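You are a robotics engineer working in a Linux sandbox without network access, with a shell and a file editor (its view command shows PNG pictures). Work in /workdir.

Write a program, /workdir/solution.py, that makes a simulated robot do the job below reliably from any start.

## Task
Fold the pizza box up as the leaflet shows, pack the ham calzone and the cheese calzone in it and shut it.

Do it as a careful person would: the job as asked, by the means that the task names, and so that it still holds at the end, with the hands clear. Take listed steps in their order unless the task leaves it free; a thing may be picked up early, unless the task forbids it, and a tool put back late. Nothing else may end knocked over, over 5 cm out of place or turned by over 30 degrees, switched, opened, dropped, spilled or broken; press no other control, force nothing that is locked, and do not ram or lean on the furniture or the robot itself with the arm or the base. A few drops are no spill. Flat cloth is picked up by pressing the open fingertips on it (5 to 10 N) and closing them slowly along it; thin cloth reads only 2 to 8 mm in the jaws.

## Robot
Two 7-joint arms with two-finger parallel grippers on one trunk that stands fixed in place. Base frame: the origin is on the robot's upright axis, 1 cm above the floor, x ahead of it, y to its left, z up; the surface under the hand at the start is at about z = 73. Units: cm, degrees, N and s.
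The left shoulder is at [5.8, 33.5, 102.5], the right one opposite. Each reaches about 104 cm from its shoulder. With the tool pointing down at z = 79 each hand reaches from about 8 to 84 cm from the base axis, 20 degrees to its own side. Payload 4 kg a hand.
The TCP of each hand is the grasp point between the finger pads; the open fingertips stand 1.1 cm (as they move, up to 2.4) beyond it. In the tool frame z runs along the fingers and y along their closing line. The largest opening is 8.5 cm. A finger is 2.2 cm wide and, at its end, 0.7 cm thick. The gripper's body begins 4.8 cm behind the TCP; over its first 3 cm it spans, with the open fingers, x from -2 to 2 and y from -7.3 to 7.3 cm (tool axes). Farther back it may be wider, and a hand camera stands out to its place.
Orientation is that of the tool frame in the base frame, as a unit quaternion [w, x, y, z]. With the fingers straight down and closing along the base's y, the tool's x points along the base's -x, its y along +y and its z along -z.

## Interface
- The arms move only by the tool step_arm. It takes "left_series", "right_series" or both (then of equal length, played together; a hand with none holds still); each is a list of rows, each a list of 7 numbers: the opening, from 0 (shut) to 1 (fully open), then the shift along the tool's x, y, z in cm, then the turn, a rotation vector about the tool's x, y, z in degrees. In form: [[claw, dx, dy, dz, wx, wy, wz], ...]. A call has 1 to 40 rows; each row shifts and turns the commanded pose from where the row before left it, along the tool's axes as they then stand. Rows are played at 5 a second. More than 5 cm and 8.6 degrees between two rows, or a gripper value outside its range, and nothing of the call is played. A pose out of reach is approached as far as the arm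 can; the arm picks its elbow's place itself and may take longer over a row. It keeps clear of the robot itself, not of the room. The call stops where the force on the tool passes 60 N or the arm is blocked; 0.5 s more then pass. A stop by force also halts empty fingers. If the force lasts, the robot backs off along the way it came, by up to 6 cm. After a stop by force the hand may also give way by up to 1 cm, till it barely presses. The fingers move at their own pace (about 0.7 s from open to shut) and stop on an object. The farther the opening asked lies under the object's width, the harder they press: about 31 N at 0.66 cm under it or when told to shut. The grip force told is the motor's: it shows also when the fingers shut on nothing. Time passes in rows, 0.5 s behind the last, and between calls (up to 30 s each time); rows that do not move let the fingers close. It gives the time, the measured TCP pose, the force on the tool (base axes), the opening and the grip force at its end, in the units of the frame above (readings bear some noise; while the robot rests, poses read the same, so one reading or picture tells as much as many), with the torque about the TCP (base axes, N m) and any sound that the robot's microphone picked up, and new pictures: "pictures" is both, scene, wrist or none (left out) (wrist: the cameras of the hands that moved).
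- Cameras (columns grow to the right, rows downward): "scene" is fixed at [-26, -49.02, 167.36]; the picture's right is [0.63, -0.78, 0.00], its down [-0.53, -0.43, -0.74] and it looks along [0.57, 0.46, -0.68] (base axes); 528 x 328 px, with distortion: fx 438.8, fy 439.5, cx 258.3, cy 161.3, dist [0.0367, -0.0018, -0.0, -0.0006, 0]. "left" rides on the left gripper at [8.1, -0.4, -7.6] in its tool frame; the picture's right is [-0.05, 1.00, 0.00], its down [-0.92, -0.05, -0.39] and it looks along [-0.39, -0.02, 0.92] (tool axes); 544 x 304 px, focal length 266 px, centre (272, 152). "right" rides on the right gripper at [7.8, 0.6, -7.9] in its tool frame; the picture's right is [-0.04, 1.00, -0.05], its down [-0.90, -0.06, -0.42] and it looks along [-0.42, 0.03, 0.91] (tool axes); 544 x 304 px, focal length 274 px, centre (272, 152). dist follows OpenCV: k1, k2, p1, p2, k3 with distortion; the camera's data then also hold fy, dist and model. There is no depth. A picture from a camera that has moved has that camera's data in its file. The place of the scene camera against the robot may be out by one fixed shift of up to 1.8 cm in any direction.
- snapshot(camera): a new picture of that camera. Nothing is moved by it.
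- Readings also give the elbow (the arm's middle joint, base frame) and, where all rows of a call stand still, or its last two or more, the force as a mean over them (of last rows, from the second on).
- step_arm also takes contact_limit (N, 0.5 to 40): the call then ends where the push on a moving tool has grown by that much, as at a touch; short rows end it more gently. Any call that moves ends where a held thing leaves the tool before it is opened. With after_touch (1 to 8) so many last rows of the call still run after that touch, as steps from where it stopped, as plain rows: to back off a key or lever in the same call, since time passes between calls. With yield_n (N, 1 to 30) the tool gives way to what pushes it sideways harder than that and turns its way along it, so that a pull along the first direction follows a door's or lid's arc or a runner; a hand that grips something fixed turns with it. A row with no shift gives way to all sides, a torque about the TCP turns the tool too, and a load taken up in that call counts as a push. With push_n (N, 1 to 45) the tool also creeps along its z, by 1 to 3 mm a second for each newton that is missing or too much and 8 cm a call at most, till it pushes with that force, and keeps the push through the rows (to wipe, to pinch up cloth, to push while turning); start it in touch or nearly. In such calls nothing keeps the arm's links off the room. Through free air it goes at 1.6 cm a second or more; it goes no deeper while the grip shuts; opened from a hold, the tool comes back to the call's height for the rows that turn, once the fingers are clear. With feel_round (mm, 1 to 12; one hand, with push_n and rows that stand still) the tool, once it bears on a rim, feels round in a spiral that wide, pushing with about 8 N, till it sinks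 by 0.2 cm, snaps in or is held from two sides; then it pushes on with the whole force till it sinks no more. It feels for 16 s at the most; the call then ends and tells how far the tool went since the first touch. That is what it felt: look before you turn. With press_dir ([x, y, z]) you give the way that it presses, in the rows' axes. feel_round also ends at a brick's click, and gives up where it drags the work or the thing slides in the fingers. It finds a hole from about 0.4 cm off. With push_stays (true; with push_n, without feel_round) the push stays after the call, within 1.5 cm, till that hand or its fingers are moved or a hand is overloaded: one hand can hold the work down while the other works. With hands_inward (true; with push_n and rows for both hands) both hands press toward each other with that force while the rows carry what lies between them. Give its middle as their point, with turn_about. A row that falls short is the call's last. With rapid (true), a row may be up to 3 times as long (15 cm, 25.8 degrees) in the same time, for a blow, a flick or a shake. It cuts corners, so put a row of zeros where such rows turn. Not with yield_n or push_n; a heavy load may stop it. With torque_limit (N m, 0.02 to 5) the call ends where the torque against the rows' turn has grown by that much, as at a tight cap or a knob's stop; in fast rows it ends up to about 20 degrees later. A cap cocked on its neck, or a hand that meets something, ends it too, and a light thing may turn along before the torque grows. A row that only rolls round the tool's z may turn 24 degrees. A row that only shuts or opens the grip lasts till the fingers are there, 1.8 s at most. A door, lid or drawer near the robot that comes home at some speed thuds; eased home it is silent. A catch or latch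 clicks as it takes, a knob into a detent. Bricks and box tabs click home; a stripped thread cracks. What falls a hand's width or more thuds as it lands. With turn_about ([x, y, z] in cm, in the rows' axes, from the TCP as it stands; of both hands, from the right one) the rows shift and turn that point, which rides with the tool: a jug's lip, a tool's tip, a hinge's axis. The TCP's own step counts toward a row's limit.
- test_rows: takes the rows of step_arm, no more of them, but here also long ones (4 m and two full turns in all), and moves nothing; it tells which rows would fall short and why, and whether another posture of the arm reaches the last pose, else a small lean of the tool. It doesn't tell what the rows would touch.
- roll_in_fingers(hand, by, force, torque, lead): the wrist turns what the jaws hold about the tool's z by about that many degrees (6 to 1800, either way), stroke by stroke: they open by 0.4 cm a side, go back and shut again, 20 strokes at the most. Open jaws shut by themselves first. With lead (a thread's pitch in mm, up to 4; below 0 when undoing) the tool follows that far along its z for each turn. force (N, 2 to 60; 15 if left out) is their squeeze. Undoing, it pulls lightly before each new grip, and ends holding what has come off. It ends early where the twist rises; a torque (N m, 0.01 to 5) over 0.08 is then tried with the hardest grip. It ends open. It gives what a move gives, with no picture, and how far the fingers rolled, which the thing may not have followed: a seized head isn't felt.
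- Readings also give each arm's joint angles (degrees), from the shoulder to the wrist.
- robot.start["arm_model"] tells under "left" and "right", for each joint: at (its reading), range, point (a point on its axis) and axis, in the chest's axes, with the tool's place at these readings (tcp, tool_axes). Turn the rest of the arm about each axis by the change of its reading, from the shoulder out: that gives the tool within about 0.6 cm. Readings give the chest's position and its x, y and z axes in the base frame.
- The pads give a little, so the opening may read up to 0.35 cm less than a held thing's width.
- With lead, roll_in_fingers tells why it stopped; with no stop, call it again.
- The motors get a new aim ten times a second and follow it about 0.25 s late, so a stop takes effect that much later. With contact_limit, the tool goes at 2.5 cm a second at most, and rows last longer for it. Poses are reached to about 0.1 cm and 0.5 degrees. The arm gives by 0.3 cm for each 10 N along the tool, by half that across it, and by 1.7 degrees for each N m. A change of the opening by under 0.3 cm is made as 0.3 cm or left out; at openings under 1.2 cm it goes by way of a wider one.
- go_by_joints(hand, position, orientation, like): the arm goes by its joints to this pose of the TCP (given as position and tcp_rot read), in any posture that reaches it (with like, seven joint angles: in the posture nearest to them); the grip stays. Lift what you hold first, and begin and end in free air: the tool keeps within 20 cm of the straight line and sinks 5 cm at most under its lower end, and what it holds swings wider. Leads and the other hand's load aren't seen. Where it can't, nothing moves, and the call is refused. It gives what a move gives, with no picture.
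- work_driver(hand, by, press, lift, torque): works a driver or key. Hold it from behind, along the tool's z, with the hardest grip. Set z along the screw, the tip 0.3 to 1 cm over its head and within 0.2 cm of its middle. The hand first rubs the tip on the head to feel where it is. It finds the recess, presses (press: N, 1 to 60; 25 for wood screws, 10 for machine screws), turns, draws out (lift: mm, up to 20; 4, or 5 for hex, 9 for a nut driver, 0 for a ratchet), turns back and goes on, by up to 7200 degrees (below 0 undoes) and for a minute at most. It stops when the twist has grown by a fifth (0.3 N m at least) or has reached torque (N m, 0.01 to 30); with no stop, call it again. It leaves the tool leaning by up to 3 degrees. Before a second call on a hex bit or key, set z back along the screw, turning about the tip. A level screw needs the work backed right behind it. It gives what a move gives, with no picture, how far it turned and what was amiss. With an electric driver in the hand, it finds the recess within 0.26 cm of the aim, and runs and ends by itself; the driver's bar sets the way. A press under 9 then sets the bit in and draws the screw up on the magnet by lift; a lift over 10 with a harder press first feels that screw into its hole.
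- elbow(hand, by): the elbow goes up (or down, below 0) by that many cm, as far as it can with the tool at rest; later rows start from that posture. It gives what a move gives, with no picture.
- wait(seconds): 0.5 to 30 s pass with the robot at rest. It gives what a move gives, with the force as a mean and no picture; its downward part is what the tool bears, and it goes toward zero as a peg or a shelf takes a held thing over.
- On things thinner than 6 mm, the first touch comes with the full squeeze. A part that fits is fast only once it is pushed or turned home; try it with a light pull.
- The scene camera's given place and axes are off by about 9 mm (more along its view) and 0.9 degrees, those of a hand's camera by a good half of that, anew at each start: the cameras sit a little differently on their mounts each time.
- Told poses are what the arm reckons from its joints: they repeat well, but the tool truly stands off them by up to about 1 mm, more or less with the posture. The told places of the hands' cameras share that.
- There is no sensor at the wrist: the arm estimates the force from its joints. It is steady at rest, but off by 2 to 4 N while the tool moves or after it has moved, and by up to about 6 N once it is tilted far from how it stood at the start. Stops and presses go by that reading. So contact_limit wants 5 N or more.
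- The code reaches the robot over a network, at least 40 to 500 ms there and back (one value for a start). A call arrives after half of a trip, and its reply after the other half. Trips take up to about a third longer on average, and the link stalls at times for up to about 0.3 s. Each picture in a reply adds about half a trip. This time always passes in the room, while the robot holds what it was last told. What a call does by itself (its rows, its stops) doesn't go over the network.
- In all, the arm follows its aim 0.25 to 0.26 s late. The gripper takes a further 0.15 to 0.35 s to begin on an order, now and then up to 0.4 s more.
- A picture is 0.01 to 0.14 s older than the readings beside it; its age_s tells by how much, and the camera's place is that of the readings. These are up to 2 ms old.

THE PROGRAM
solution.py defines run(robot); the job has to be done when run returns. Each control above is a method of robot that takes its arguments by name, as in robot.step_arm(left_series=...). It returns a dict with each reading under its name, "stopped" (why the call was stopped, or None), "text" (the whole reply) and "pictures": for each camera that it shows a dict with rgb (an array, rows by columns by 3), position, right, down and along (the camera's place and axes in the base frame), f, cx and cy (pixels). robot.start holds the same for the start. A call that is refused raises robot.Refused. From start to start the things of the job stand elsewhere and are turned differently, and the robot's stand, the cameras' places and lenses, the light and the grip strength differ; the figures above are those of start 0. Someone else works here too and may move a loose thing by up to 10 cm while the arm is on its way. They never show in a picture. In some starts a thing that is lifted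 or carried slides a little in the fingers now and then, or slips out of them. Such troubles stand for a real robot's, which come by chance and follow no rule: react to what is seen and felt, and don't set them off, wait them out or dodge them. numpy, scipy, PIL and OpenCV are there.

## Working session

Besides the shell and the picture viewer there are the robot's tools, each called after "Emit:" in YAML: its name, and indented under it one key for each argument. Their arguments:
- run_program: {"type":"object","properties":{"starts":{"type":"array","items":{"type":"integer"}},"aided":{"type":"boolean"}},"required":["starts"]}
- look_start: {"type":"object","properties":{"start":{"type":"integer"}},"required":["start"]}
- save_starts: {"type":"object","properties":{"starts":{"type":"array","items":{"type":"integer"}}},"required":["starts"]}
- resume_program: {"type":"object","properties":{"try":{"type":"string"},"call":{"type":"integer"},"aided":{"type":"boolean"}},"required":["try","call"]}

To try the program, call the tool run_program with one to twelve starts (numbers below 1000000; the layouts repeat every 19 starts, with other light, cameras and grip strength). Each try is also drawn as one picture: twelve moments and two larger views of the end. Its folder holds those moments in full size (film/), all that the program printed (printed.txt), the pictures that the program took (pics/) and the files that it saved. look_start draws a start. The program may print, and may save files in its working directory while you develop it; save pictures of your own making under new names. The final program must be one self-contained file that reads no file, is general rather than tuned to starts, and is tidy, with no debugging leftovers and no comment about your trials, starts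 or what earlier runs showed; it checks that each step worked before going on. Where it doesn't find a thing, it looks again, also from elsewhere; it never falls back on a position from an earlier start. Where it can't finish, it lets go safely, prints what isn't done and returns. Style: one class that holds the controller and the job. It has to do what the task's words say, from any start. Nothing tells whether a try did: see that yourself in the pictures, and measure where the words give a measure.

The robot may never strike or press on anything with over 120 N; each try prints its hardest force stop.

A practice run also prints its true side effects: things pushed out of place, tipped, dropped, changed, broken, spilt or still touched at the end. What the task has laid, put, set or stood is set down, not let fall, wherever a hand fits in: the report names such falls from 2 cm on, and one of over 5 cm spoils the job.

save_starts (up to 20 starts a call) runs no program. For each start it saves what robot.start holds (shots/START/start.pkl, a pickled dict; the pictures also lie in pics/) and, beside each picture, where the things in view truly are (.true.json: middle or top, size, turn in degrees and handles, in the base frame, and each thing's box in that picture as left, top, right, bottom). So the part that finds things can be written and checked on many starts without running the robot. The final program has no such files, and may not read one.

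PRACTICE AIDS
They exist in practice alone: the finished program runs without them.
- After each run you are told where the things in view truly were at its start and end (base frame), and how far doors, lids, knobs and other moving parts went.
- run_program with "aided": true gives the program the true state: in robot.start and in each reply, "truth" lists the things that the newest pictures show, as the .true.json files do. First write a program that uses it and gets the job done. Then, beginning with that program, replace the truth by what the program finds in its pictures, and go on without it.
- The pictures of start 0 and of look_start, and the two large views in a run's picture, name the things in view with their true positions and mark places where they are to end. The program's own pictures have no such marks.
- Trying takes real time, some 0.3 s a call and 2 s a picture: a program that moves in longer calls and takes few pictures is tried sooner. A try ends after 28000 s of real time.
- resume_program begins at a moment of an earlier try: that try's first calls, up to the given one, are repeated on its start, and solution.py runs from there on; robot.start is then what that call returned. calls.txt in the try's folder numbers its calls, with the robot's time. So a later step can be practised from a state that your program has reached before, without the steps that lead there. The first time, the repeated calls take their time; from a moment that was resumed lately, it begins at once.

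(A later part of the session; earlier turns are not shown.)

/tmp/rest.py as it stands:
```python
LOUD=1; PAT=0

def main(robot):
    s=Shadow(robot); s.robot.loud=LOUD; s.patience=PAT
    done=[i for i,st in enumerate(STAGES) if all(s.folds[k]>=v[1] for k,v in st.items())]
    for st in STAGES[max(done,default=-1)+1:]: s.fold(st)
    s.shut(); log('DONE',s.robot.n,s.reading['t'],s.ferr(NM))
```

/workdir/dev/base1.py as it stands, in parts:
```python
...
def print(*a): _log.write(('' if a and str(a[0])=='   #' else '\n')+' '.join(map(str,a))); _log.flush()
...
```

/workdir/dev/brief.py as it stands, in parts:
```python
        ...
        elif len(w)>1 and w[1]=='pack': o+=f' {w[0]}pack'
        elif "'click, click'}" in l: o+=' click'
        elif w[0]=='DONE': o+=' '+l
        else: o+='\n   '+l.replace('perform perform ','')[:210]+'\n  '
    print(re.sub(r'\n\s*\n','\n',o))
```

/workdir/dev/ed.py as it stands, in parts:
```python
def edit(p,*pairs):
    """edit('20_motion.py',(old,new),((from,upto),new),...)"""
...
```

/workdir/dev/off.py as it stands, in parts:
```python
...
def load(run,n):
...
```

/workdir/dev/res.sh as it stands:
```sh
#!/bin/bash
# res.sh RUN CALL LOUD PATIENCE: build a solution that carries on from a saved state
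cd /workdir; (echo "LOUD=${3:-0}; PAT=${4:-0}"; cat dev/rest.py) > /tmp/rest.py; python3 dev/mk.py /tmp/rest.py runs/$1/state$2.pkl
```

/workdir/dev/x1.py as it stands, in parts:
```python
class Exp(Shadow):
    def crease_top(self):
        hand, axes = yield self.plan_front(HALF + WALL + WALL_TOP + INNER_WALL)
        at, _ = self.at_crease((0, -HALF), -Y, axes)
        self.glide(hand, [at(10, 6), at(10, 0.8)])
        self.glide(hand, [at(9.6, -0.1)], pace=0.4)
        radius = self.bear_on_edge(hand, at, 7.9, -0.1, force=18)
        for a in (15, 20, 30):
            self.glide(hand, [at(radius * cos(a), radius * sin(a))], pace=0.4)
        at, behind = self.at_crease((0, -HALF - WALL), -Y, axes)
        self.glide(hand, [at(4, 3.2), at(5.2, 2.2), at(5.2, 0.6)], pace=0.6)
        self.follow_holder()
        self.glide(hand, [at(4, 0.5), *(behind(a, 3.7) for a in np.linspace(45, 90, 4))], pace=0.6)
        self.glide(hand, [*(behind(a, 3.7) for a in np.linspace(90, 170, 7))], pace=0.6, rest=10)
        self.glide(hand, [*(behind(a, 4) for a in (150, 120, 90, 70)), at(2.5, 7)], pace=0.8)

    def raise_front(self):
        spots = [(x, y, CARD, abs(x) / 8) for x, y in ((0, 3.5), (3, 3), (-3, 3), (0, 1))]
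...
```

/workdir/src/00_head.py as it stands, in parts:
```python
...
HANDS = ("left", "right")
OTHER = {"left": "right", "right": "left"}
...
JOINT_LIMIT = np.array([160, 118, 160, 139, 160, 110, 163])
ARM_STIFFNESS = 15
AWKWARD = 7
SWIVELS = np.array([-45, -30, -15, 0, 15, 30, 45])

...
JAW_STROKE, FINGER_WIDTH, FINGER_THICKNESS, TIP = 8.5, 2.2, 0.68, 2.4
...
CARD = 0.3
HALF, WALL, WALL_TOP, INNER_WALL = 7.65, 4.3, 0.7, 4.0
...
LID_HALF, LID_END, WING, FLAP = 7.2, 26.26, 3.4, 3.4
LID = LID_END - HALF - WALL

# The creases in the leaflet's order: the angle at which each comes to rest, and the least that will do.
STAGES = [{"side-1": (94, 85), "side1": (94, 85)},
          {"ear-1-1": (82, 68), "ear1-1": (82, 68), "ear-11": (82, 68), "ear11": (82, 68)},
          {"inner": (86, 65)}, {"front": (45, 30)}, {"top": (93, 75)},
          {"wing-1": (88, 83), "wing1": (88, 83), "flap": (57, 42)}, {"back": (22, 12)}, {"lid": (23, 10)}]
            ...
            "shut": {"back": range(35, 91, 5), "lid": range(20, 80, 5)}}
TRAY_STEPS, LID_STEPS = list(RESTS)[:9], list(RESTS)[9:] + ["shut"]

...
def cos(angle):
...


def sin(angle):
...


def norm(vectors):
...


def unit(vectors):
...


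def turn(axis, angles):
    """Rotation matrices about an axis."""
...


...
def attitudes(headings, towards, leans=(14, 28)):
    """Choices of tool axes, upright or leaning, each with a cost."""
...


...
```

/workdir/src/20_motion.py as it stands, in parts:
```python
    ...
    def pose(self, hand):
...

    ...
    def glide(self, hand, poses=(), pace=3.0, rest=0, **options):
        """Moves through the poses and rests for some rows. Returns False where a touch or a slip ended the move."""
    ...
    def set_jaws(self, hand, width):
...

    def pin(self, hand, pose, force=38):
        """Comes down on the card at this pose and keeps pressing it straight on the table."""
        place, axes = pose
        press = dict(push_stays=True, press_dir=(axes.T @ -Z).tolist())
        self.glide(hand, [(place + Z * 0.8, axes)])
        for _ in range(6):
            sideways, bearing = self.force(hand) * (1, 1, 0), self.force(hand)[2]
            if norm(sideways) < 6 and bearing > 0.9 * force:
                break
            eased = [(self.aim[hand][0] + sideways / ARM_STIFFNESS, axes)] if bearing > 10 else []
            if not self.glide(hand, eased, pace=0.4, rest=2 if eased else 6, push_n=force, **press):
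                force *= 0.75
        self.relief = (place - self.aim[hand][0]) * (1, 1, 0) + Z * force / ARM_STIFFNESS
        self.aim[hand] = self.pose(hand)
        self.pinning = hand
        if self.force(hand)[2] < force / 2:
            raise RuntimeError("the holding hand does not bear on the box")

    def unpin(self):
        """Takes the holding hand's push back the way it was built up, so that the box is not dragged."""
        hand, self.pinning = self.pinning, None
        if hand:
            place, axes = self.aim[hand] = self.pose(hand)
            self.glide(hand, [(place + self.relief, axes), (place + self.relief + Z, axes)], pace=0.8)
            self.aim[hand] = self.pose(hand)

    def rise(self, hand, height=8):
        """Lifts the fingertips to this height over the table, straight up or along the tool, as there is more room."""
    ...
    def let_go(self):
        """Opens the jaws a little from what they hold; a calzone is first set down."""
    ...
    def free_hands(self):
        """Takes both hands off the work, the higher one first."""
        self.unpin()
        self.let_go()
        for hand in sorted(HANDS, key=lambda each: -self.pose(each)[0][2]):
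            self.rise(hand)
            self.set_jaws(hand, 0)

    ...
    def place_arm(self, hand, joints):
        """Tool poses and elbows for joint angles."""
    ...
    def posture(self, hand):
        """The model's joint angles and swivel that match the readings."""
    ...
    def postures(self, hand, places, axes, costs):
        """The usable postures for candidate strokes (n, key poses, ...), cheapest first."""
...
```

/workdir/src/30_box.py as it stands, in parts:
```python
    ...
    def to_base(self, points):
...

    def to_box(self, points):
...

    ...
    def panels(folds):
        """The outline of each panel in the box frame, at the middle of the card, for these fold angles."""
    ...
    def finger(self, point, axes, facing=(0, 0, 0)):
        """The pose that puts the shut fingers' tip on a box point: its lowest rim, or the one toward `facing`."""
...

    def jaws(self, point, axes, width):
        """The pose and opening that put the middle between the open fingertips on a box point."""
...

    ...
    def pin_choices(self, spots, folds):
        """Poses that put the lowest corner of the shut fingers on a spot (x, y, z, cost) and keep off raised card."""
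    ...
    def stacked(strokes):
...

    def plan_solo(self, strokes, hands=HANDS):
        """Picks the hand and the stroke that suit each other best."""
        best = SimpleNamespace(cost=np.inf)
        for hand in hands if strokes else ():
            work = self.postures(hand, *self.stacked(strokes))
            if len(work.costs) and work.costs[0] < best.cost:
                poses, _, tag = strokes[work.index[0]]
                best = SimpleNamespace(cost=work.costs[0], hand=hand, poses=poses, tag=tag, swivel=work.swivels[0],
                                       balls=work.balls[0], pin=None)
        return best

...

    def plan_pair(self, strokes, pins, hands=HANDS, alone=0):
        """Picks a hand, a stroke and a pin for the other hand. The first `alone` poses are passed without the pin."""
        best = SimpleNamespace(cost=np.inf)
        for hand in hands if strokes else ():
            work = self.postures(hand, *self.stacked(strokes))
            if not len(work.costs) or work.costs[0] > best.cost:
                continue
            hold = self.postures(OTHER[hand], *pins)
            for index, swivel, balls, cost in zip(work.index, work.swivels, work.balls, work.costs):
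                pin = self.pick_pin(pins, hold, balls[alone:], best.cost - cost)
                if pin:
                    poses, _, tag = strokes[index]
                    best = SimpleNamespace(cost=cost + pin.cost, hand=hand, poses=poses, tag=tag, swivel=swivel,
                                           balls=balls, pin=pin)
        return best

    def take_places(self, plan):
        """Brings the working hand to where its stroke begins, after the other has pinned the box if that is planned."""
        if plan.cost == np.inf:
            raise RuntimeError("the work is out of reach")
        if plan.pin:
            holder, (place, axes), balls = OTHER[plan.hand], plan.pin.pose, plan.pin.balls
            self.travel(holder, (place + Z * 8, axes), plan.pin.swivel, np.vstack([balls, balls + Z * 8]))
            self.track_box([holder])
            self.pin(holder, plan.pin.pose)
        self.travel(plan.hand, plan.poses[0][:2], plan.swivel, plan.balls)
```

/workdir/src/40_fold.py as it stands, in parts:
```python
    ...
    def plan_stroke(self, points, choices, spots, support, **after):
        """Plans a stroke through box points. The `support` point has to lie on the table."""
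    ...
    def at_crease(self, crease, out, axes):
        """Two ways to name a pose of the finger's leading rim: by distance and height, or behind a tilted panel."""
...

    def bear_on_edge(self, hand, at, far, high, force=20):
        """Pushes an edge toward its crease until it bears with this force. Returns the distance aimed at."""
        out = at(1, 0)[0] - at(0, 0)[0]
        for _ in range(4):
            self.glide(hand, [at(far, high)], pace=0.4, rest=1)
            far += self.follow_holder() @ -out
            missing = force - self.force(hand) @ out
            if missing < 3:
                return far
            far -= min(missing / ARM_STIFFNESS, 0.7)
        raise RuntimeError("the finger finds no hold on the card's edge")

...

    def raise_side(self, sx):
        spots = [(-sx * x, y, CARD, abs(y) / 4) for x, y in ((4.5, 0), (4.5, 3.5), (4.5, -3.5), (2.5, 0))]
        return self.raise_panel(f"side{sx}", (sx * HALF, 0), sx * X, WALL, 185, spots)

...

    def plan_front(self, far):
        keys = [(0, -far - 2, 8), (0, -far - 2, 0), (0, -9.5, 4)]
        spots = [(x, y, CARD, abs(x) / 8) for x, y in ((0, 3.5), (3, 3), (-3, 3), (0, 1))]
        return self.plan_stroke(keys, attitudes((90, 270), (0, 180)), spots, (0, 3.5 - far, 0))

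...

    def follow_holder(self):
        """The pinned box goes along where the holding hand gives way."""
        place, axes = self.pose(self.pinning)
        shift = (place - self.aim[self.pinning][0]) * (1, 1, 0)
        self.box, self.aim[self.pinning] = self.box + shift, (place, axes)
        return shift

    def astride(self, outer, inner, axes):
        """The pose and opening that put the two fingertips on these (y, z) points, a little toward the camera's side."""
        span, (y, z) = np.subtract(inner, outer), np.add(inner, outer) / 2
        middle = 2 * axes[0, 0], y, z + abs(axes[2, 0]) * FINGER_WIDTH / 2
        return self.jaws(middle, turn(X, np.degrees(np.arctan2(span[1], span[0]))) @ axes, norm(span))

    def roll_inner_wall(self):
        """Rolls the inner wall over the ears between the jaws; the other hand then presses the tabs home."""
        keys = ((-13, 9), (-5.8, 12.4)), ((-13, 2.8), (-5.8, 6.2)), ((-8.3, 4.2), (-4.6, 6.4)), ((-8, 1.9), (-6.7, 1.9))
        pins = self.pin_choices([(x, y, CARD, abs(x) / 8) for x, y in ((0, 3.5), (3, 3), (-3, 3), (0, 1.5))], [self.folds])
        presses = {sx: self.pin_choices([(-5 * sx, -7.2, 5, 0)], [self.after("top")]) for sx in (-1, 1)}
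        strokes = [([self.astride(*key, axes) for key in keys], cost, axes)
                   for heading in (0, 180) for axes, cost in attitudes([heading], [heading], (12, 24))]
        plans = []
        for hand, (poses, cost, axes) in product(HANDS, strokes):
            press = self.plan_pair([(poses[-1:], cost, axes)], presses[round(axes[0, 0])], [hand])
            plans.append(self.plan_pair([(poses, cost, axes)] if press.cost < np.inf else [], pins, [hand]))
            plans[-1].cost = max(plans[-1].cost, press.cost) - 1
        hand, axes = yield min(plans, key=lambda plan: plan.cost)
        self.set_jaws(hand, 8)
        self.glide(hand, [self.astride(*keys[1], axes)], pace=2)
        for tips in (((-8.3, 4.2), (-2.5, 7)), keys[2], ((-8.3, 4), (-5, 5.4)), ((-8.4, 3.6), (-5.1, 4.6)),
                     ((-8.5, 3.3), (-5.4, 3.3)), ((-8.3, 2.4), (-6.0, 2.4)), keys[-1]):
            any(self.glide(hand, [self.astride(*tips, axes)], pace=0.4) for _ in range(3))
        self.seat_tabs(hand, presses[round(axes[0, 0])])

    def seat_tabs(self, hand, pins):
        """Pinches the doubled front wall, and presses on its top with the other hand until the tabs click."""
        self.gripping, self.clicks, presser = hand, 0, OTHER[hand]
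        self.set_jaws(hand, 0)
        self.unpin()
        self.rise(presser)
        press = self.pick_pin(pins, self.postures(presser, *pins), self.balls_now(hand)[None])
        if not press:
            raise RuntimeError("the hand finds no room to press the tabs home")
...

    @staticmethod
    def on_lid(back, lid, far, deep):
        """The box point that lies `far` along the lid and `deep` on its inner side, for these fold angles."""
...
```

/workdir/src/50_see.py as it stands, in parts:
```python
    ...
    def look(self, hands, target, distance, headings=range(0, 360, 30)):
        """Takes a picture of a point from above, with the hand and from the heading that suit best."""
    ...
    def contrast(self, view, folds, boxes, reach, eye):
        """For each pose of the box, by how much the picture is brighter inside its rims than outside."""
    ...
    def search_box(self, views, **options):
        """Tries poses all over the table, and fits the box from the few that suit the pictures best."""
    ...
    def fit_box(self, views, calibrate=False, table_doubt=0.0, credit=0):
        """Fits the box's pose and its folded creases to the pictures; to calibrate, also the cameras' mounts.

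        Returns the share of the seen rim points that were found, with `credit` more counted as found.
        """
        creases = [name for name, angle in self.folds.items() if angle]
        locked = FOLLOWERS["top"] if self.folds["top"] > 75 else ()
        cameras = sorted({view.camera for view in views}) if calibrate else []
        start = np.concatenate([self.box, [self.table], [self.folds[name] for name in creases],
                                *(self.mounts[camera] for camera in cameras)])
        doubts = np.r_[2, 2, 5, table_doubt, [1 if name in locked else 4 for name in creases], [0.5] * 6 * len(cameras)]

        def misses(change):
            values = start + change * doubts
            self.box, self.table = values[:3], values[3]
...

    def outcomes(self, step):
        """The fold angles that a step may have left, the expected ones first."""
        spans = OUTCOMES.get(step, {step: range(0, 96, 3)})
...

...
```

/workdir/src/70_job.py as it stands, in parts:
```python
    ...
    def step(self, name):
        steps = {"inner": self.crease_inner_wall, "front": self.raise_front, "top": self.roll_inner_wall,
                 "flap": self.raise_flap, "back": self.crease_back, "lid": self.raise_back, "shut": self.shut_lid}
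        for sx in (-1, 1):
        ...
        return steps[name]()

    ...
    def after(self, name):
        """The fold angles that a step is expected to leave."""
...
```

```bash
cd /workdir && cat src/60_room.py; cat dev/rest.py; cat dev/ed.py; cat dev/mk.py; cat dev/off.py; cat dev/feas2.sh; cat dev/lifts.py
```

```text
    # ---- Seeing the room and the food ----

    def grid(self, origin, angle, aheads, asides, high=0.0):
        """Points over the table, in rows that lie one behind the other in the direction of `angle`."""
        points = np.stack(np.meshgrid(aheads, asides, self.table + high, indexing="ij"), -1)[:, :, 0]
        return points @ turn(Z, -angle) + (*origin[:2], 0)

    def colours(self, view, grid, hide_box=False):
        """The logarithms of the colours at a grid of points; NaN where they are not seen."""
        image = view.colour.copy()
        for outline in self.panels(self.folds).values() if hide_box else ():
            corners = [np.int32(self.project(view, self.to_base(outline)))]
            cv2.polylines(cv2.fillPoly(image, corners, [np.nan] * 3), corners, True, [np.nan] * 3, 8)
        return self.sample(view, image, self.project(view, grid))

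    def find_edge(self, views, angles, aheads, asides, changes):
        """The line on the table, within a span from the box, beyond which the colour changes most in one of some ways.

        Returns the direction across it and the plane whose normal points back from it to the box.
        """
        best, aheads = (-np.inf,), np.arange(*aheads, 0.25)
        for angle in angles:
            grid = self.grid(self.box, angle, aheads, np.arange(*asides))
            colours = np.hstack([self.colours(view, grid, hide_box=True) for view in views])
            colours[np.tile(self.distance(grid, "food") < 1, len(views))] = np.nan
            rises = np.nansum(np.clip((colours[4:] - colours[:-4]) @ np.transpose(changes), -0.3, 0.3), 1).max(1)
            best = max(best, (rises.max(), angle, aheads[rises.argmax() + 2]))
        strength, angle, far = best
        if strength < 2:
            raise RuntimeError("the room round the box cannot be made out")
        return angle, -np.array([cos(angle), sin(angle), 0, far + self.box[:2] @ (cos(angle), sin(angle))])

    def find_wall(self, views):
        return self.find_edge(views, np.arange(65, 115, 0.5), (8, 60), (-40, 20), [BRIGHTER])

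    def find_room(self, views):
        """Finds the wall on the left, the stove on the right, the table's front edge and the leaflet at its back."""
        left, wall = self.find_wall(views)
        to_wall = self.box[:2] @ wall[:2] - wall[3]
        self.obstacles = {"wall": np.array([wall])}
        _, stove = self.find_edge(views, [left - 180], (55 - to_wall, 85 - to_wall), (-10, 35), [-BRIGHTER])
        to_stove = self.box[:2] @ stove[:2] - stove[3]
        _, front = self.find_edge(views, [left + 90], (4, 30), (-to_wall, to_stove), [-BRIGHTER, 2 * WARMER])
        self.table_edges = np.array([wall, stove, front])
        self.obstacles["stove"] = np.array([stove, -front + (0, 0, 0, 3), (*Z, self.table + STOVE_HEIGHT)])
        self.obstacles["pots"] = np.array([stove - (0, 0, 0, 3), -front - (0, 0, 0, 25), (*Z, self.table + POT_HEIGHT)])
        self.find_food(views)
        ahead, foot = self.find_edge(views, np.arange(-115, -65) + left, (12, 55), (3 - to_stove, to_wall - 3), [BRIGHTER])
        face = turn(Z, ahead) @ (-cos(LEAFLET_LEAN), 0, sin(LEAFLET_LEAN))
        self.obstacles["leaflet"] = np.array([(*face, face @ (foot[:3] * foot[3] + Z * self.table)),
                                              (*Z, self.table + LEAFLET_HEIGHT)])

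    def on_table(self, points, margins=0.0):
        return (points @ self.table_edges[:, :3].T > self.table_edges[:, 3] + margins).all(-1)

    def warmth(self, view, grid, hide_box=False):
        """By how much each point of a grid is more golden than the table and the card, and how many times brighter."""
        around = self.grid(self.box, 0, np.arange(-70.0, 70), np.arange(-70.0, 70))
        table, colours = self.colours(view, around, hide_box)[self.on_table(around)], self.colours(view, grid, hide_box)
        return (colours @ WARMER - np.nanpercentile(table @ WARMER, 20),
                np.exp(colours @ BRIGHTER - np.nanmedian(table @ BRIGHTER)))

    def find_food(self, views):
        """Finds the golden patches on the table, which are the board and the calzones, and makes obstacles of them."""
        grid = self.grid(self.box, 0, np.arange(-45, 45, 0.4), np.arange(-70, 60, 0.4), BOARD)
        warmth, brightness = np.stack([self.warmth(view, grid, hide_box=True) for view in views], 1)
        warmth *= np.clip(brightness - 0.3, 1, 2)
        golden = ((warmth > 0.3).sum(0) > (warmth < 0.3).sum(0)) & (abs(self.to_box(grid)[..., :2]).max(-1) > HALF)
        golden = cv2.morphologyEx(np.uint8(golden & self.on_table(grid, (1.5, 0, 0.5))), cv2.MORPH_OPEN, np.ones((6, 6)))
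        self.obstacles = {name: planes for name, planes in self.obstacles.items() if "food" not in name}
        self.patches = []
        for contour in cv2.findContours(golden, cv2.RETR_EXTERNAL, cv2.CHAIN_APPROX_SIMPLE)[0]:
            middle, size, angle = cv2.minAreaRect(np.float32(grid[contour[:, 0, 1], contour[:, 0, 0], :2]))
            normals = turn(Z, angle + np.arange(0, 360, 90)) @ X
            sides = np.c_[normals, normals[:, :2] @ middle + np.tile(size, 2) / 2]
            name = f"food {len(self.patches)}" + (" on the board" if np.prod(size) > 150 else "")
            self.obstacles[name] = np.vstack([sides, (*Z, self.table + BOARD + CALZONE_HEIGHT)])
            self.patches.append(np.array([*middle, self.table + BOARD]))

    def find_calzones(self, view, middle, reach, foot):
        """The calzones that a picture shows round a place, `foot` above the table, by their half-moon outline."""
        steps = np.arange(-reach - 6, reach + 6, 0.12)
        grid = self.grid(middle, 0, steps, steps, foot + 0.6)
        ahead, aside = np.gradient(self.colours(view, grid) @ np.c_[BRIGHTER, 2 * WARMER], 0.12, axis=(0, 1))
        *edges, power = (gaussian_filter(part.sum(-1), 1) for part in
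                         (ahead ** 2 - aside ** 2, 2 * ahead * aside, ahead ** 2 + aside ** 2))
        edges = turn(Z, np.arange(0, 360, 10))[:, :2, 0] @ np.stack(edges, 1) / (power[:, None] + 0.16)
        edges = np.float32(np.nan_to_num(edges, nan=0.25))
        outline = along_line(CALZONE, 0.6)[:-1]
        tangents = np.roll(outline, -1, 0) - np.roll(outline, 1, 0)
        normals = np.degrees(np.arctan2(tangents[:, 1], tangents[:, 0])) + 90
        size, yaws, scores = len(steps) - 100, np.arange(0, 360, 3), []
        for yaw in yaws:
            cells = np.int32(outline @ turn(Z, -yaw) / 0.12 + 50.5)
            fits = [edges[i:i + size, round(normal / 5) % 36, j:j + size] for (i, j, _), normal in zip(cells, normals + yaw)]
            arcs = np.array([arc.mean(0) for arc in np.array_split(fits, 7)])
            scores.append((arcs.mean(0) + arcs.min(0)) / 2)
        grid, found = grid[50:-50, 50:-50], []
        scores = np.array(scores) * cv2.erode(np.uint8(~(self.warmth(view, grid)[0] < 0.3)), np.ones((19, 19)))
        while scores.max() > 0.5:
            k, i, j = np.unravel_index(scores.argmax(), scores.shape)
            found.append(SimpleNamespace(place=grid[i, j] - Z * 0.6, yaw=yaws[k], score=scores.max()))
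            scores *= norm(grid - grid[i, j]) > 4
        return found

def main(robot):
    s=Shadow(robot); s.robot.loud=LOUD; s.patience=PAT
    done=[i for i,st in enumerate(STAGES) if all(s.folds[k]>=v[1] for k,v in st.items())]
    for st in STAGES[max(done,default=-1)+1:]: s.fold(st)
    s.shut(); log('DONE',s.robot.n,s.reading['t'],s.ferr(NM))
def edit(p,*pairs):
    """edit('20_motion.py',(old,new),((from,upto),new),...)"""
    p=p if p[0]=='/' else '/workdir/src/'+p; s=open(p).read()
    for a,b in pairs:
        if isinstance(a,tuple):
            i=s.index(a[0]); j=s.index(a[1],i) if a[1] else len(s); s=s[:i]+b+s[j:]
        else:
            assert s.count(a)==1,(p,a,s.count(a)); s=s.replace(a,b)
    open(p,'w').write(s)
"""mk.py final | mk.py EXPERIMENT.py [STATE.pkl]"""
import sys,glob,base64
s=''.join(open(f).read() for f in sorted(glob.glob('/workdir/src/*.py')))
open('/workdir/dev/core.py','w').write(s)
if len(sys.argv)>1:
    if sys.argv[1]!='final':
        st=base64.b64encode(open(sys.argv[2],'rb').read()).decode() if len(sys.argv)>2 else ''
        s+=f'\nSTATE="{st}"\n'+open('/workdir/dev/dbg.py').read()+open(sys.argv[1]).read()
    compile(s,'s','exec'); open('/workdir/solution.py','w').write(s)
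"""Offline access to the views saved by Shadow."""
import sys,glob,pickle,json,time
from core import *
from PIL import Image
np.set_printoptions(precision=1,suppress=True,linewidth=200)
def load(run,n):
    d=f'/workdir/runs/{run}'; reading,T,B,D=pickle.load(open(f'{d}/view{n}.pkl','rb'))
    s=PizzaBoxPacker.__new__(PizzaBoxPacker); s.__dict__.update(D); s.reading=reading; s.T=T; s.B=B
    eyes={h:s.pose(h)[0]+s.pose(h)[1]@s.cameras[h][0] for h in HANDS}
    F=[f for f in sorted(glob.glob(d+'/pics/*t.png'),key=lambda p:int(p.split('/')[-1].split('_')[0])) if norm(json.load(open(f[:-4]+'.json'))['position']-eyes[f.split('_')[-1][:-4]])<.15]
    ns=sorted(int(f.split('view')[-1][:-4]) for f in glob.glob(d+'/view*.pkl')); A=sorted(glob.glob(d+'/pics/*t.png'),key=lambda p:int(p.split('/')[-1].split('_')[0]))
    f=min(F,key=lambda f:abs(A.index(f)-len(A)-ns.index(n)+len(ns)))
    pic=json.load(open(f[:-4]+'.json')); pic['rgb']=np.array(Image.open(f).convert('RGB')); s.file=f
    s.v=s.view(f.split('_')[-1][:-4],pic); s.v.rgb=pic['rgb']
    return s
def overlay(s,v=None,k=2):
    v=v or s.v; im=cv2.resize(v.rgb,None,fx=k,fy=k,interpolation=cv2.INTER_CUBIC)
    keep,lift,_=s.seen_rims(s.to_box(v.place),s.folds)
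    for p in s.project(v,s.to_base(s.rims(s.folds)[0][keep]+lift)): cv2.circle(im,tuple(np.int32((p+.5)*k)),2,(255,0,0),-1)
    return im
def sheet(ims,cols=2,out='/workdir/v/a.png'):
    ims=list(ims); ims+= [ims[0]*0]*(-len(ims)%cols)
    Image.fromarray(np.vstack([np.hstack(ims[i:i+cols]) for i in range(0,len(ims),cols)])).save(out)
cd /workdir/dev; export OMP_NUM_THREADS=1; (timeout 1500 python3 feas2.py 0 1 2 3 4 5 7 > /tmp/a.txt 2>&1 & timeout 1500 python3 feas2.py 9 10 11 12 13 14 15 > /tmp/b.txt 2>&1; wait); cat /tmp/a.txt /tmp/b.txt
import re,glob,sys,collections
R=collections.defaultdict(list)
for d in sorted(glob.glob(f'/workdir/runs/{sys.argv[1]}*')):
    L=open(d+'/all.txt').read().split('\n')
    for i,l in enumerate(L):
        m=re.search(r'(?:raise_panel|crease_)\s?(side-?1|wing-?1|flap|front|top) +([lr]) c\S+ lean (\d+)',l)
        if not m: continue
        k={'side-1':'LS','side1':'RS','wing-1':'LW','wing1':'RW','flap':'FL','front':'FW','top':'WT'}[m[1]]; S=[]
        for x in L[i+1:]:
            if ' lean ' in x or 'inspect' in x: break
            p=re.search(rf'step t=\S+ {m[2]}\[(.*?)\] F\[(.*?)\]',x)
            if p: a=re.search(rf' {k}=(-?\d+)',x); S.append((float(p[1].split()[2]),[int(v) for v in p[2].split()],a and int(a[1])))
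        if len(S)<5: continue
        S=S[next(j for j in range(len(S)) if S[j][0]<2):]
        R[m[3]].append(f"{d.split('start')[1]}{k}({S[1][1][2]},{S[2][1][2]})"+','.join(str(x[2]) for x in S if x[2] is not None))
for k in R: print(k,len(R[k]),' '.join(R[k]))
```

```bash
cd /workdir && ls runs | tail -22; grep -h "==" runs/06*/log.txt | cut -c1-200; python3 dev/seg.py runs/060_start29 crease_top 2>/dev/null | head -40 | cut -c1-150; cat dev/seg.py; cat dev/comp.py
```

```text
055_start8
056_start12
057_start8
058_start20
058_start21
058_start22
058_start23
058_start24
058_start25
058_start26
058_start28
058_start29
058_start30
058_start32
058_start33
059_start29
060_start29
061_start29
062_start29
063_start29
064_start29
065_start29
== ears call 171 t=365.4 box[ 50.6  11.4 -59.4] LS=88 RS=88 LFE=84 RFE=88 LBE=83 RBE=89
== top call 191 t=408.8 box[ 50.5  11.5 -59.3] LS=88 RS=88 LFE=84 RFE=88 LBE=83 RBE=89 WT=87 IW=2
== front call 214 t=460.7 box[ 50.5  11.4 -59.4] LS=86 RS=88 LFE=84 RFE=88 LBE=83 RBE=89 FW=43 WT=85 IW=1
== roll call 244 t=507.4 box[ 50.6  11.5 -59.6] LS=92 RS=92 LFE=88 RFE=88 LBE=83 RBE=89 FW=46 WT=31 IW=68
== roll call 247 t=508.2 box[ 50.8  11.5 -59.7] LS=91 RS=91 LFE=88 RFE=88 LBE=83 RBE=89 FW=52 WT=83 IW=31
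== roll call 245 t=508.9 box[ 50.7  11.5 -59.6] LS=90 RS=90 LFE=87 RFE=88 LBE=83 RBE=89 FW=52 WT=80 IW=35
== roll call 245 t=507.9 box[ 50.7  11.5 -59.7] LS=90 RS=90 LFE=87 RFE=88 LBE=83 RBE=89 FW=52 WT=81 IW=35
== roll call 255 t=529.5 box[ 50.8  11.5 -59.7] LS=90 RS=90 LFE=90 RFE=90 LBE=83 RBE=89 FW=89 WT=95 IW=84
"""seg.py RUN PATTERN|FROM [TO]: part of all.txt"""
import sys,re
L=open(f'/workdir/runs/{sys.argv[1]}/all.txt').read().split('\n')
def tidy(l):
    l=re.sub(r" t=[\d.]+",'',l); l=re.sub(r'\s+',' ',l).replace('[ ','[').replace(' ]',']').replace('step ','')
    l=re.sub(r"\{'stopped': '([^']{0,200})'.*",lambda m:'STOP '+m[1][:50],l); l=re.sub(r"\{'[^']*so far.*",'',l); l=re.sub(r'gaps \S+ \S+','',l)
    return l[:170].rstrip(' #')
if sys.argv[2].isdigit():
    a,b=int(sys.argv[2]),int(sys.argv[3]); on=False
    for l in L:
        m=re.match(r'(\d+) ',l)
        if m: on=a<=int(m[1])<=b
        if on: print(tidy(l))
else:
    on=False; k=int(sys.argv[3]) if len(sys.argv)>3 else 1
    for l in L:
        if ' lean ' in l or ' pack ' in l and l[0]!='!':
            on=False
            if re.search(sys.argv[2],l): k-=1; on=k==0
        if on: print(tidy(l))
exec(open('pins.py').read().split('def C(')[0])
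B=[]
for d in sorted(glob.glob('/workdir/runs/058*')):
    L=open(d+'/all.txt').read().split('\n')
    for i,l in enumerate(L):
        m=re.search(r'raise_panel (side-?1|wing-?1|flap) +([lr]) c',l)
        if not m: continue
        h={'l':'left','r':'right'}[m[2]]; out=Y if m[1]=='flap' else X*int(m[1][4:]); S=[]
        for x in L[i+1:]:
            if ' lean ' in x or 'inspect' in x or '!!' in x: break
            if ' snap' in x and len(S)<2: n=x.split()[0]; S=[]
            p=re.search(rf'step t=\S+ {m[2]}\[(.*?)\] F\[(.*?)\]',x)
            if p: S.append((np.array(p[1].split(),float),np.array(p[2].split(),float)))
        if len(S)<4 or S[1][0][2]>.6: continue
        rd,T,_,D=pickle.load(open(f'{d}/view{n}.pkl','rb')); R=turn(Z,D['box'][2]); s.reading=rd
        q,sw=s.posture(h); p,a=s.pose(h); q=s.solve_arm(h,p-Z*8,a,np.array(sw))[0]
        B.append((jac(h,q),R@(S[2][0]-S[1][0]+1.7*out),R@(S[2][1]-S[1][1]),a,R@out))
def C(c,j,a=None): return (j*c[[0,0,0,0,1,1,1]])@j.T*1e-5+c[2]*np.eye(3)/100
def C7(c,j,a=None): return (j*c[[0,1,2,3,4,5,5]])@j.T*1e-5+c[6]*np.eye(3)/100
for CC,n in ((C,3),(C7,7)):
  def res(c):
    o=[(CC(c,j)@F-dl)*.6 for j,dl,F,a,_ in B]
    for i in ok:
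        f=np.linalg.solve(CC(c,J[i]),Z); f=f[:2]/f[2]; f*=min(1,.5/norm(f)); o.append(f-rows[i][4][:2]/rows[i][4][2])
    return np.concatenate(o)
  r=least_squares(res,np.ones(n),loss='soft_l1',f_scale=.1); k=3*len(B); print(len(B),r.x,np.std(r.fun[:k])/.6,np.std(r.fun[k:]))
  print(np.percentile([1/(o@CC(r.x,j)@o) for j,_,_,_,o in B],[0,25,50,75,100]))
```

```bash
cd /workdir && python3 dev/seg.py 061_start29 172 214 | grep -v "go_b\|snap" | cut -c1-120; ls dev/; python3 - <<'E'
import json,glob
for d in sorted(glob.glob('/workdir/shots/*'))[:1]:
    f=glob.glob(d+'/pics/*scene.true.json')
    for t in json.load(open(f[0])):
        if 'wall top' in t['name'] or 'front wall' in t['name']: print(t)
E
```

```text
 track 173 0.94 moved[0.1 0.1 0.] err[0. 0.2 -0.3]
174 l[-2. 2.3 1.7] F[1 -3 -4]
175 l[-2. 2.3 0.7] F[-7 -8 39]
176 l[-2. 2.3 0.7] F[4 -1 37]
 track 179 0.88 moved[-0.2 -0.1 0.1] err[-0. -0. 0.1]
180 r[-0. -18.8 0.8] F[-1 1 0]
181 r[-0. -18.4 0.] F[-1 -1 2]
182 r[-0. -17.8 0.1] F[0 -18 7]
183 r[-0. -17.5 1.9] F[-1 -13 2] # WT=11 IW=11
184 r[0. -17.1 2.6] F[0 -14 2] # WT=18 IW=15
185 r[-0. -16. 4.] F[1 -6 1] # FW=2 WT=37
186 r[-0. -18.4 0.7] F[0 0 0] # FW=0 WT=15 IW=1
187 r[-0. -13.4 3.9] F[0 -2 0] # FW=7 WT=70 IW=12
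188 r[-0. -9.6 1.2] F[1 -6 5] # LFE=106 RFE=106 FW=-0 WT=158 IW=10
189 r[-0. -15.7 7.] F[0 0 -1] # LFE=84 RFE=88 WT=87 IW=2
190 l[-1.8 2.4 2.2] F[2 -2 -3]
191 l[-1.8 2.5 7.9] F[2 -1 -2]
== top call 191 box[50.5 11.5 -59.3] LS=88 RS=88 LFE=84 RFE=88 LBE=83 RBE=89 WT=87 IW=2
191 raise_panel front r c2.9 lean 0 26
 track 193 0.76 moved[-0.2 -0.1 0.4] err[-0. -0.2 -0.]
194 l[-0.3 2.6 1.6] F[2 -3 -2]
195 l[-0.2 2.6 0.6] F[-8 -8 37]
196 l[-0.2 2.6 0.6] F[-1 -2 37]
 track 199 0.69 moved[0.1 -0.1 -0.4] err[0.1 -0.1 -0.5]
200 r[-0. -14. 0.9] F[0 0 -1]
201 r[0. -13.7 0.1] F[-1 -1 0]
202 r[-0.1 -13. 0.1] F[3 -17 7] # WT=97
203 r[-0.1 -13. 0.1] F[2 -19 8] # WT=99 piz[50.6 11.5 73.7 -59. 0.]
204 r[-0.1 -12.2 2.4] F[1 -18 7] # FW=32
205 r[-0. -13.6 1.7] F[1 -1 -2] # FW=12 WT=88
206 r[0. -13.7 0.1] F[-1 0 0]
207 r[-0.1 -12.9 0.1] F[1 -13 5]
208 r[-0.1 -12.9 0.1] F[1 -21 7] # WT=100
209 r[-0. -10.4 3.] F[1 -4 2] # LFE=87 FW=67 WT=88
210 r[-0. -13.6 2.4] F[0 0 -1] # LFE=84 FW=31
211 r[0. -9.3 3.6] F[1 -3 0] # LFE=91 FW=81 WT=85
212 r[-0. -11. 7.2] F[0 1 -1] # LFE=84 FW=43
213 l[-0.3 2.5 1.8] F[2 -3 -4]
214 l[-0.3 2.4 8.] F[2 -4 -2]
== front call 214 box[50.5 11.4 -59.4] LS=86 RS=88 LFE=84 RFE=88 LBE=83 RBE=89 FW=43 WT=85 IW=1
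214 roll r c1.9 lean 0 14
base0.py
base1.py
brief.py
cal.pkl
cal.py
cal2.py
col.py
comp.py
core.py
dbg.py
e1.py
ed.py
ev.py
feas.py
feas2.py
feas2.sh
full.py
kin.py
last.sh
lg.sh
lifts.py
logs.sh
mk.py
mont.py
off.py
pack_aided.py
pins.py
res.sh
rest.py
seg.py
sv.py
tr.py
vis.py
x1.py
x2.pyTraceback (most recent call last):
  File "<stdin>", line 5, in <module>
TypeError: string indices must be integers, not 'str'
```

```bash
cd /workdir/dev && python3 - <<'E'
from ed import edit
edit('00_head.py',
 ("ARM_STIFFNESS = 15\n","JOINT_GIVE, TIP_GIVE = 7.8e-6, 0.0355\n"),
 (("STAGES = [","TRAY_STEPS"),'''STAGES = [{"side-1": (94, 78), "side1": (94, 78)},
          {"ear-1-1": (85, 62), "ear1-1": (85, 62), "ear-11": (85, 62), "ear11": (85, 62)},
          {"top": (87, 65)}, {"front": (43, 28)}, {"inner": (84, 70)},
          {"wing-1": (88, 74), "wing1": (88, 74), "flap": (57, 42)}, {"back": (22, 12)}, {"lid": (23, 10)}]
RESTS = {name: rest for stage in STAGES for name, (rest, _) in stage.items()}
FOLLOWERS = {"side-1": {"ear-1-1": -43, "ear-11": -43}, "side1": {"ear1-1": -43, "ear11": -43},
             "ear-11": {"side-1": 88}, "ear11": {"side1": 88}, "lid": {"back": 46},
             "inner": {"side-1": 90, "side1": 90, "ear-1-1": 90, "ear1-1": 90, "front": 89, "top": 95, "inner": 84}}
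OUTCOMES = {"inner": {"front": range(35, 75, 5), "inner": (0, 35)}, "lid": {"back": range(10, 65, 4), "lid": range(0, 40, 6)},
            "shut": {"back": range(35, 91, 5), "lid": range(20, 80, 5)}}
'''))
edit('20_motion.py',
 (("    def pin(self","    def unpin"),'''    def give(self, hand):
        """The matrix that tells how far the fingertips give way under a force."""
        places, axes, _ = self.place_arm(hand, self.posture(hand)[0] + np.eye(5, 7, -1))
        tips = places + TIP * axes[..., 2]
        levers = np.degrees(tips[1:] - tips[0])
        return JOINT_GIVE * levers.T @ levers + TIP_GIVE * np.eye(3)

    def pin(self, hand, place, axes):
        """Comes down on the card at this pose and keeps pressing it straight on the table, as hard as the arm can."""
        force = PIN_FORCE * min(1, (PIN_REACH / norm((place + TIP * axes[:, 2] - self.shoulder[hand])[:2])) ** 2)
        give = self.give(hand)
        up = unit(give @ Z)
        self.glide(hand, [(place + up * 0.8, axes)])
        idle, load, press = self.force(hand), np.zeros(3), dict(push_stays=True, press_dir=(axes.T @ -up).tolist())
        for _ in range(6):
            if norm(load[:2]) < 6 and self.force(hand)[2] > 0.9 * force:
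                break
            eased = [(self.aim[hand][0] + give[:, :2] @ load[:2], axes)] if load[2] > 10 else []
            if not self.glide(hand, eased, pace=0.4, rest=2 if eased else 6, push_n=force * up[2], **press):
                force *= 0.8
            load = self.force(hand) - idle
        self.pinning, self.relief, self.aim[hand] = hand, give @ load, self.pose(hand)
        if load[2] < force / 2:
            raise RuntimeError("the holding hand does not bear on the box")

'''),
 ('''        """Takes both hands off the work, the higher one first."""
        self.unpin()
        self.let_go()
''','''        """Takes both hands off the work, last the one that holds it down or else the lower one."""
        self.let_go()
        if self.pinning:
            with suppress(RuntimeError):
                self.rise(OTHER[self.pinning])
        self.unpin()
'''))
edit('00_head.py',("AWKWARD = 7\n","PIN_FORCE, PIN_REACH = 38, 69\nAWKWARD = 7\n"))
edit('30_box.py',("self.pin(holder, plan.pin.pose)","self.pin(holder, *plan.pin.pose)"),
 ("            hold = self.postures(OTHER[hand], *pins)\n",
  "            places, axes, costs = pins\n            strain = np.maximum(norm((places - self.shoulder[OTHER[hand]])[:, 0, :2]) - PIN_REACH + 2, 0) / 4\n            hold = self.postures(OTHER[hand], places, axes, costs + strain)\n"),
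 ("def plan_pair(self, strokes, pins, hands=HANDS, alone=0):","def plan_pair(self, strokes, pins, alone=0):"),
 ('''        for hand in hands if strokes else ():
            work = self.postures(hand, *self.stacked(strokes))
            if not len''','''        for hand in HANDS if strokes else ():
            work = self.postures(hand, *self.stacked(strokes))
            if not len'''))
edit('40_fold.py',
 (("    def bear_on_edge","    def raise_side"),'''    def follow_holder(self):
        """The pinned box goes along where the holding hand gives way."""
        place, axes = self.pose(self.pinning)
        shift = (place - self.aim[self.pinning][0]) * (1, 1, 0)
        self.box, self.aim[self.pinning] = self.box + shift, (place, axes)

    def lift_edge(self, hand, at, length, top, force):
        """Bears on the edge of a low panel and leads it up on its arc, by friction, to `top` degrees.

        Returns False where the edge stands high enough already to ride up the finger.
        """
        def bearing(angle):
            place, axes = at(length * cos(angle), length * sin(angle) - 0.1)
            return place - give @ (out * cos(angle) + Z * sin(angle)) * force, axes

        self.glide(hand, [at(length + 0.7, 0.8), at(length + 0.7, -0.1)], pace=0.6)
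        out, give, idle = at(1, 0)[0] - at(0, 0)[0], self.give(hand), self.force(hand)
        self.glide(hand, [bearing(0)], pace=0.4, rest=1)
        self.follow_holder()
        if (self.force(hand) - idle) @ out < force / 2:
            return False
        length = (self.pose(hand)[0] - at(0, 0)[0]) @ out
        return self.glide(hand, [bearing(angle) for angle in range(0, top + 1, 10)], pace=0.5)

    def raise_panel(self, name, crease, out, length, peak, spots):
        """Lifts a flat panel until the finger gets behind it, then bends it over to `peak` degrees."""
        keys = [np.r_[crease, high] + out * far for far, high in ((length + 2, 8), (length + 2, 0), (-2, 1.5))]
        heading = np.degrees(np.arctan2(out[1], out[0]))
        choices = attitudes((heading, heading + 180), (heading - 90, heading + 90))
        hand, axes = yield self.plan_stroke(keys, choices, spots, np.r_[crease, 0] + out, **{name: min(peak, 80)})
        at, behind = self.at_crease(crease, out, axes)
        self.glide(hand, [at(length + 1, 6.5), at(length + 1, 1.5)])
        for force in (24, 24, 27, 30, 30):
            if not self.lift_edge(hand, at, length, 60, force):
                return self.bend_over(hand, at, behind, length - 0.9, peak)
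            self.glide(hand, [at(length * 0.7, length * 0.9), at(length + 0.7, length * 0.55)], pace=0.6)
        raise RuntimeError("the finger finds no hold on the card's edge")

    def bend_over(self, hand, at, behind, radius, peak):
        self.glide(hand, [behind(angle, radius) for angle in np.linspace(45, peak, 9)], pace=0.6, rest=10)
        self.glide(hand, [*(behind(angle, radius + 0.3) for angle in np.linspace(peak, 70, 5)), at(radius * 0.65, 7)], pace=0.9)

'''),
 (("    def plan_front","    def astride"),'''    def crease_top(self):
        """Lifts the front by its far edge, so that it breaks at the wall's top, and bends that crease over."""
        length = WALL + WALL_TOP + INNER_WALL
        keys = [(0, -HALF - length - 2, 8), (0, -HALF - length - 2, 0), (0, -HALF - 2, 1.5)]
        hand, axes = yield self.plan_stroke(keys, attitudes((90, 270), (0, 180)), FRONT_PINS, (0, -HALF - WALL - 1, 0))
        at, _ = self.at_crease((0, -HALF), -Y, axes)
        self.glide(hand, [at(length + 1, 6), at(length + 1, 1.5)])
        self.lift_edge(hand, at, length, 30, 18)
        at, behind = self.at_crease((0, -HALF - WALL), -Y, axes)
        self.glide(hand, [at(4, 3.2), at(5.2, 2.2), at(5.2, 0.5), at(4, 0.4)], pace=0.6)
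        self.bend_over(hand, at, behind, 3.7, 170)

    def raise_front(self):
        return self.raise_panel("front", (0, -HALF), -Y, WALL, 85, FRONT_PINS)

'''),
 (("    def roll_inner_wall","    @staticmethod\n    def on_lid"),'''    def roll_inner_wall(self):
        """Rolls the inner wall over the ears between the jaws, and rocks the pinched wall until its tabs click home."""
        def rock(*tilts):
            for tilt in tilts:
                width = self.reading[hand + "_width"]
                middle = 2 * axes[0, 0], -7.8 + width / 2 + min(tilt, 0) * 0.03, 0.9 + abs(axes[2, 0]) * FINGER_WIDTH / 2
                self.glide(hand, [self.jaws(middle, turn(X, tilt) @ axes, width)[:2]], pace=0.3, rest=1)

        outer = (-13, 9), (-12.5, 1.7), (-7.8, 3.5), (-7.8, 3.5), (-7.8, 2.7), (-7.9, 2.1), (-8, 1.3), (-8, 0.7)
        inner = (-5.8, 12.4), (-5.3, 5.3), (-1.5, 6.9), (-3.8, 6.5), (-3.7, 3.8), (-4.1, 2.2), (-4.7, 1.3), (-5.4, 0.7)
        pins = self.pin_choices([(x, y + 1, z, cost) for x, y, z, cost in FRONT_PINS], [self.folds])
        strokes = [([self.astride(outer[i], inner[i], axes) for i in (0, 1, 3, 7)], cost, axes)
                   for heading in (0, 180) for axes, cost in attitudes([heading], [heading], (12, 24))]
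        hand, axes = yield self.plan_pair(strokes, pins)
        self.set_jaws(hand, 8)
        self.glide(hand, [self.astride(outer[1], inner[1], axes)], pace=2)
        self.clicks = 0
        for tips in zip(outer[2:], inner[2:]):
            any(self.glide(hand, [self.astride(*tips, axes)], pace=0.4) for _ in range(3))
        self.gripping = hand
        self.set_jaws(hand, 0)
        for _ in range(8):
            if self.clicks:
                return rock(-8, 10, 0)
            rock(-8, 10)
        raise RuntimeError("the tabs do not click home")

'''))
edit('00_head.py',("LID = LID_END - HALF - WALL\n","LID = LID_END - HALF - WALL\nFRONT_PINS = [(x, y, CARD, abs(x) / 8) for x, y in ((0, 3.5), (3, 3), (-3, 3), (0, 1))]\n"))
edit('70_job.py',('{"inner": self.crease_inner_wall, "front": self.raise_front, "top": self.roll_inner_wall,','{"top": self.crease_top, "front": self.raise_front, "inner": self.roll_inner_wall,'))
edit('50_see.py',('FOLLOWERS["top"] if self.folds["top"] > 75 else ()','FOLLOWERS["inner"] if self.folds["inner"] > 70 else ()'),
 (("    def outcomes",""),'''    def judge(self, view, step):
        """Keeps the believed fold angles unless the picture agrees clearly better with another outcome of a step."""
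        box, spans, fits = self.box, OUTCOMES.get(step, {step: range(-45 * ("ear" in step), 96, 3)}), []
        rival = max((self.folds | dict(zip(spans, angles)) for angles in product(*spans.values())),
                    key=lambda folds: self.contrast(view, folds, box[None], 0.2, self.to_box(view.place)))
        for folds, bonus in ((self.folds, 0.03), (self.after(step), 0.015), (rival, 0)):
            self.folds = dict(folds)
            fits.append((self.fit_box([view]) + bonus, folds | {name: self.folds[name] for name in spans}))
            self.box = box
        self.folds = max(fits, key=lambda fit: fit[0])[1]

    def inspect(self, steps=()):
        """Looks at the box from above, finds it wherever it has gone and judges what these steps have done."""
        box, folds, lid_end = self.box, dict(self.folds), self.panels(self.folds)["lid"][1] * (0, 1, 1)
        target = lid_end * (0.8 if "flap" in steps else 0.5 * (self.folds["inner"] > 70 and "inner" not in steps))
        for distance, headings in ((32, range(0, 360, 30)), (50, (0, 180)), (50, (90, 270))):
            self.box, self.folds = box, dict(folds)
            view = self.look(HANDS, self.to_base(target), distance, headings)
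            for search in (False, True):
                if search and not self.search_box([view]):
                    break
                self.fit_box([view])
                self.folds = dict(folds)
                for step in steps:
                    self.judge(view, step)
                judged = dict(self.folds)
                if self.fit_box([view]) > 0.62:
                    self.folds = judged
                    return view
        raise RuntimeError("the box cannot be found")
'''))
E
cd .. && python3 dev/mk.py && cat dev/feas2.py && grep -n "ARM_STIFF\|bear_on\|plan_front\|pick_pin" src/*
```

```text
from sv import *
class Dry(PizzaBoxPacker):
    def find_food(s,v): pass
    def look(s,*a): pass
    def inspect(s,*a): pass
    def perform(s,step,plan=None):
        plan=plan or next(step)
        if plan.cost==np.inf: raise RuntimeError('out of reach')
        L=step.gi_frame.f_locals; lean=np.degrees(np.arccos(min(1,-plan.poses[-1][1][2,2])))
        if 'way' in L: s.box=L['way'][-1]; s.o+=f' MOVE{plan.hand[0]}{s.box.round().astype(int)}'
        else: s.o+=f' {plan.hand[0]}{plan.cost:.1f}'+"'"*round(lean/14)
if __name__=='__main__':
 for d in runs():
    i,s,V,T,B=load(d)
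    if str(i) not in sys.argv[1:]: continue
    s.__class__=Dry; s.o=f'{i} {s.box.round().astype(int)}'; t=time.time()
    try:
        for st in STAGES: s.fold(st); s.o+=' |'
        s.make_reachable(['shut'],[]); s.perform(s.step('shut'))
    except RuntimeError as e: s.o+=str(e)
    C=[SimpleNamespace(place=np.array([*T[k]['centre'][:2],s.table+1]),yaw=T[k]['yaw']) for k in ('ham calzone','cheese calzone')]
    s.obstacles={k:v for k,v in s.obstacles.items() if 'food' not in k}
    P=[s.plan_carry(c,b,[o]) for c,o in (C,C[::-1]) for b in BERTHS]
    print(s.o,'PACK',*[f'{p.hand[0]}{p.cost:.1f}/{np.degrees(np.arccos(-p.tag[0][2,2])):.0f}' if p.cost<99 else '-' for p in P],f'{time.time()-t:.0f}s',flush=True)
src/30_box.py:105:    def pick_pin(self, pins, hold, stroke_balls, limit=np.inf):
src/30_box.py:132:                pin = self.pick_pin(pins, hold, balls[alone:], best.cost - cost)
```

```bash
cd /workdir && python3 - <<'E'
import sys; sys.path.insert(0,'dev')
from ed import edit
edit('/workdir/dev/brief.py',("        elif \"'click, click'}\" in l: o+=' click'\n","        elif \"'click\" in l and 'stopped' not in l: o+=' click'\n        elif 'arm was blocked' in l: o+=f' blk{w[0]}'\n"),
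("l.replace('perform perform ','')[:210]","re.sub(r'\\s+',' ',re.sub(r\"'[^']*so far.*\",'',l.replace('perform perform ','')))[:170]"))
E
dev/res.sh 058_start29 16 0 0
```

```text
(no output)
```

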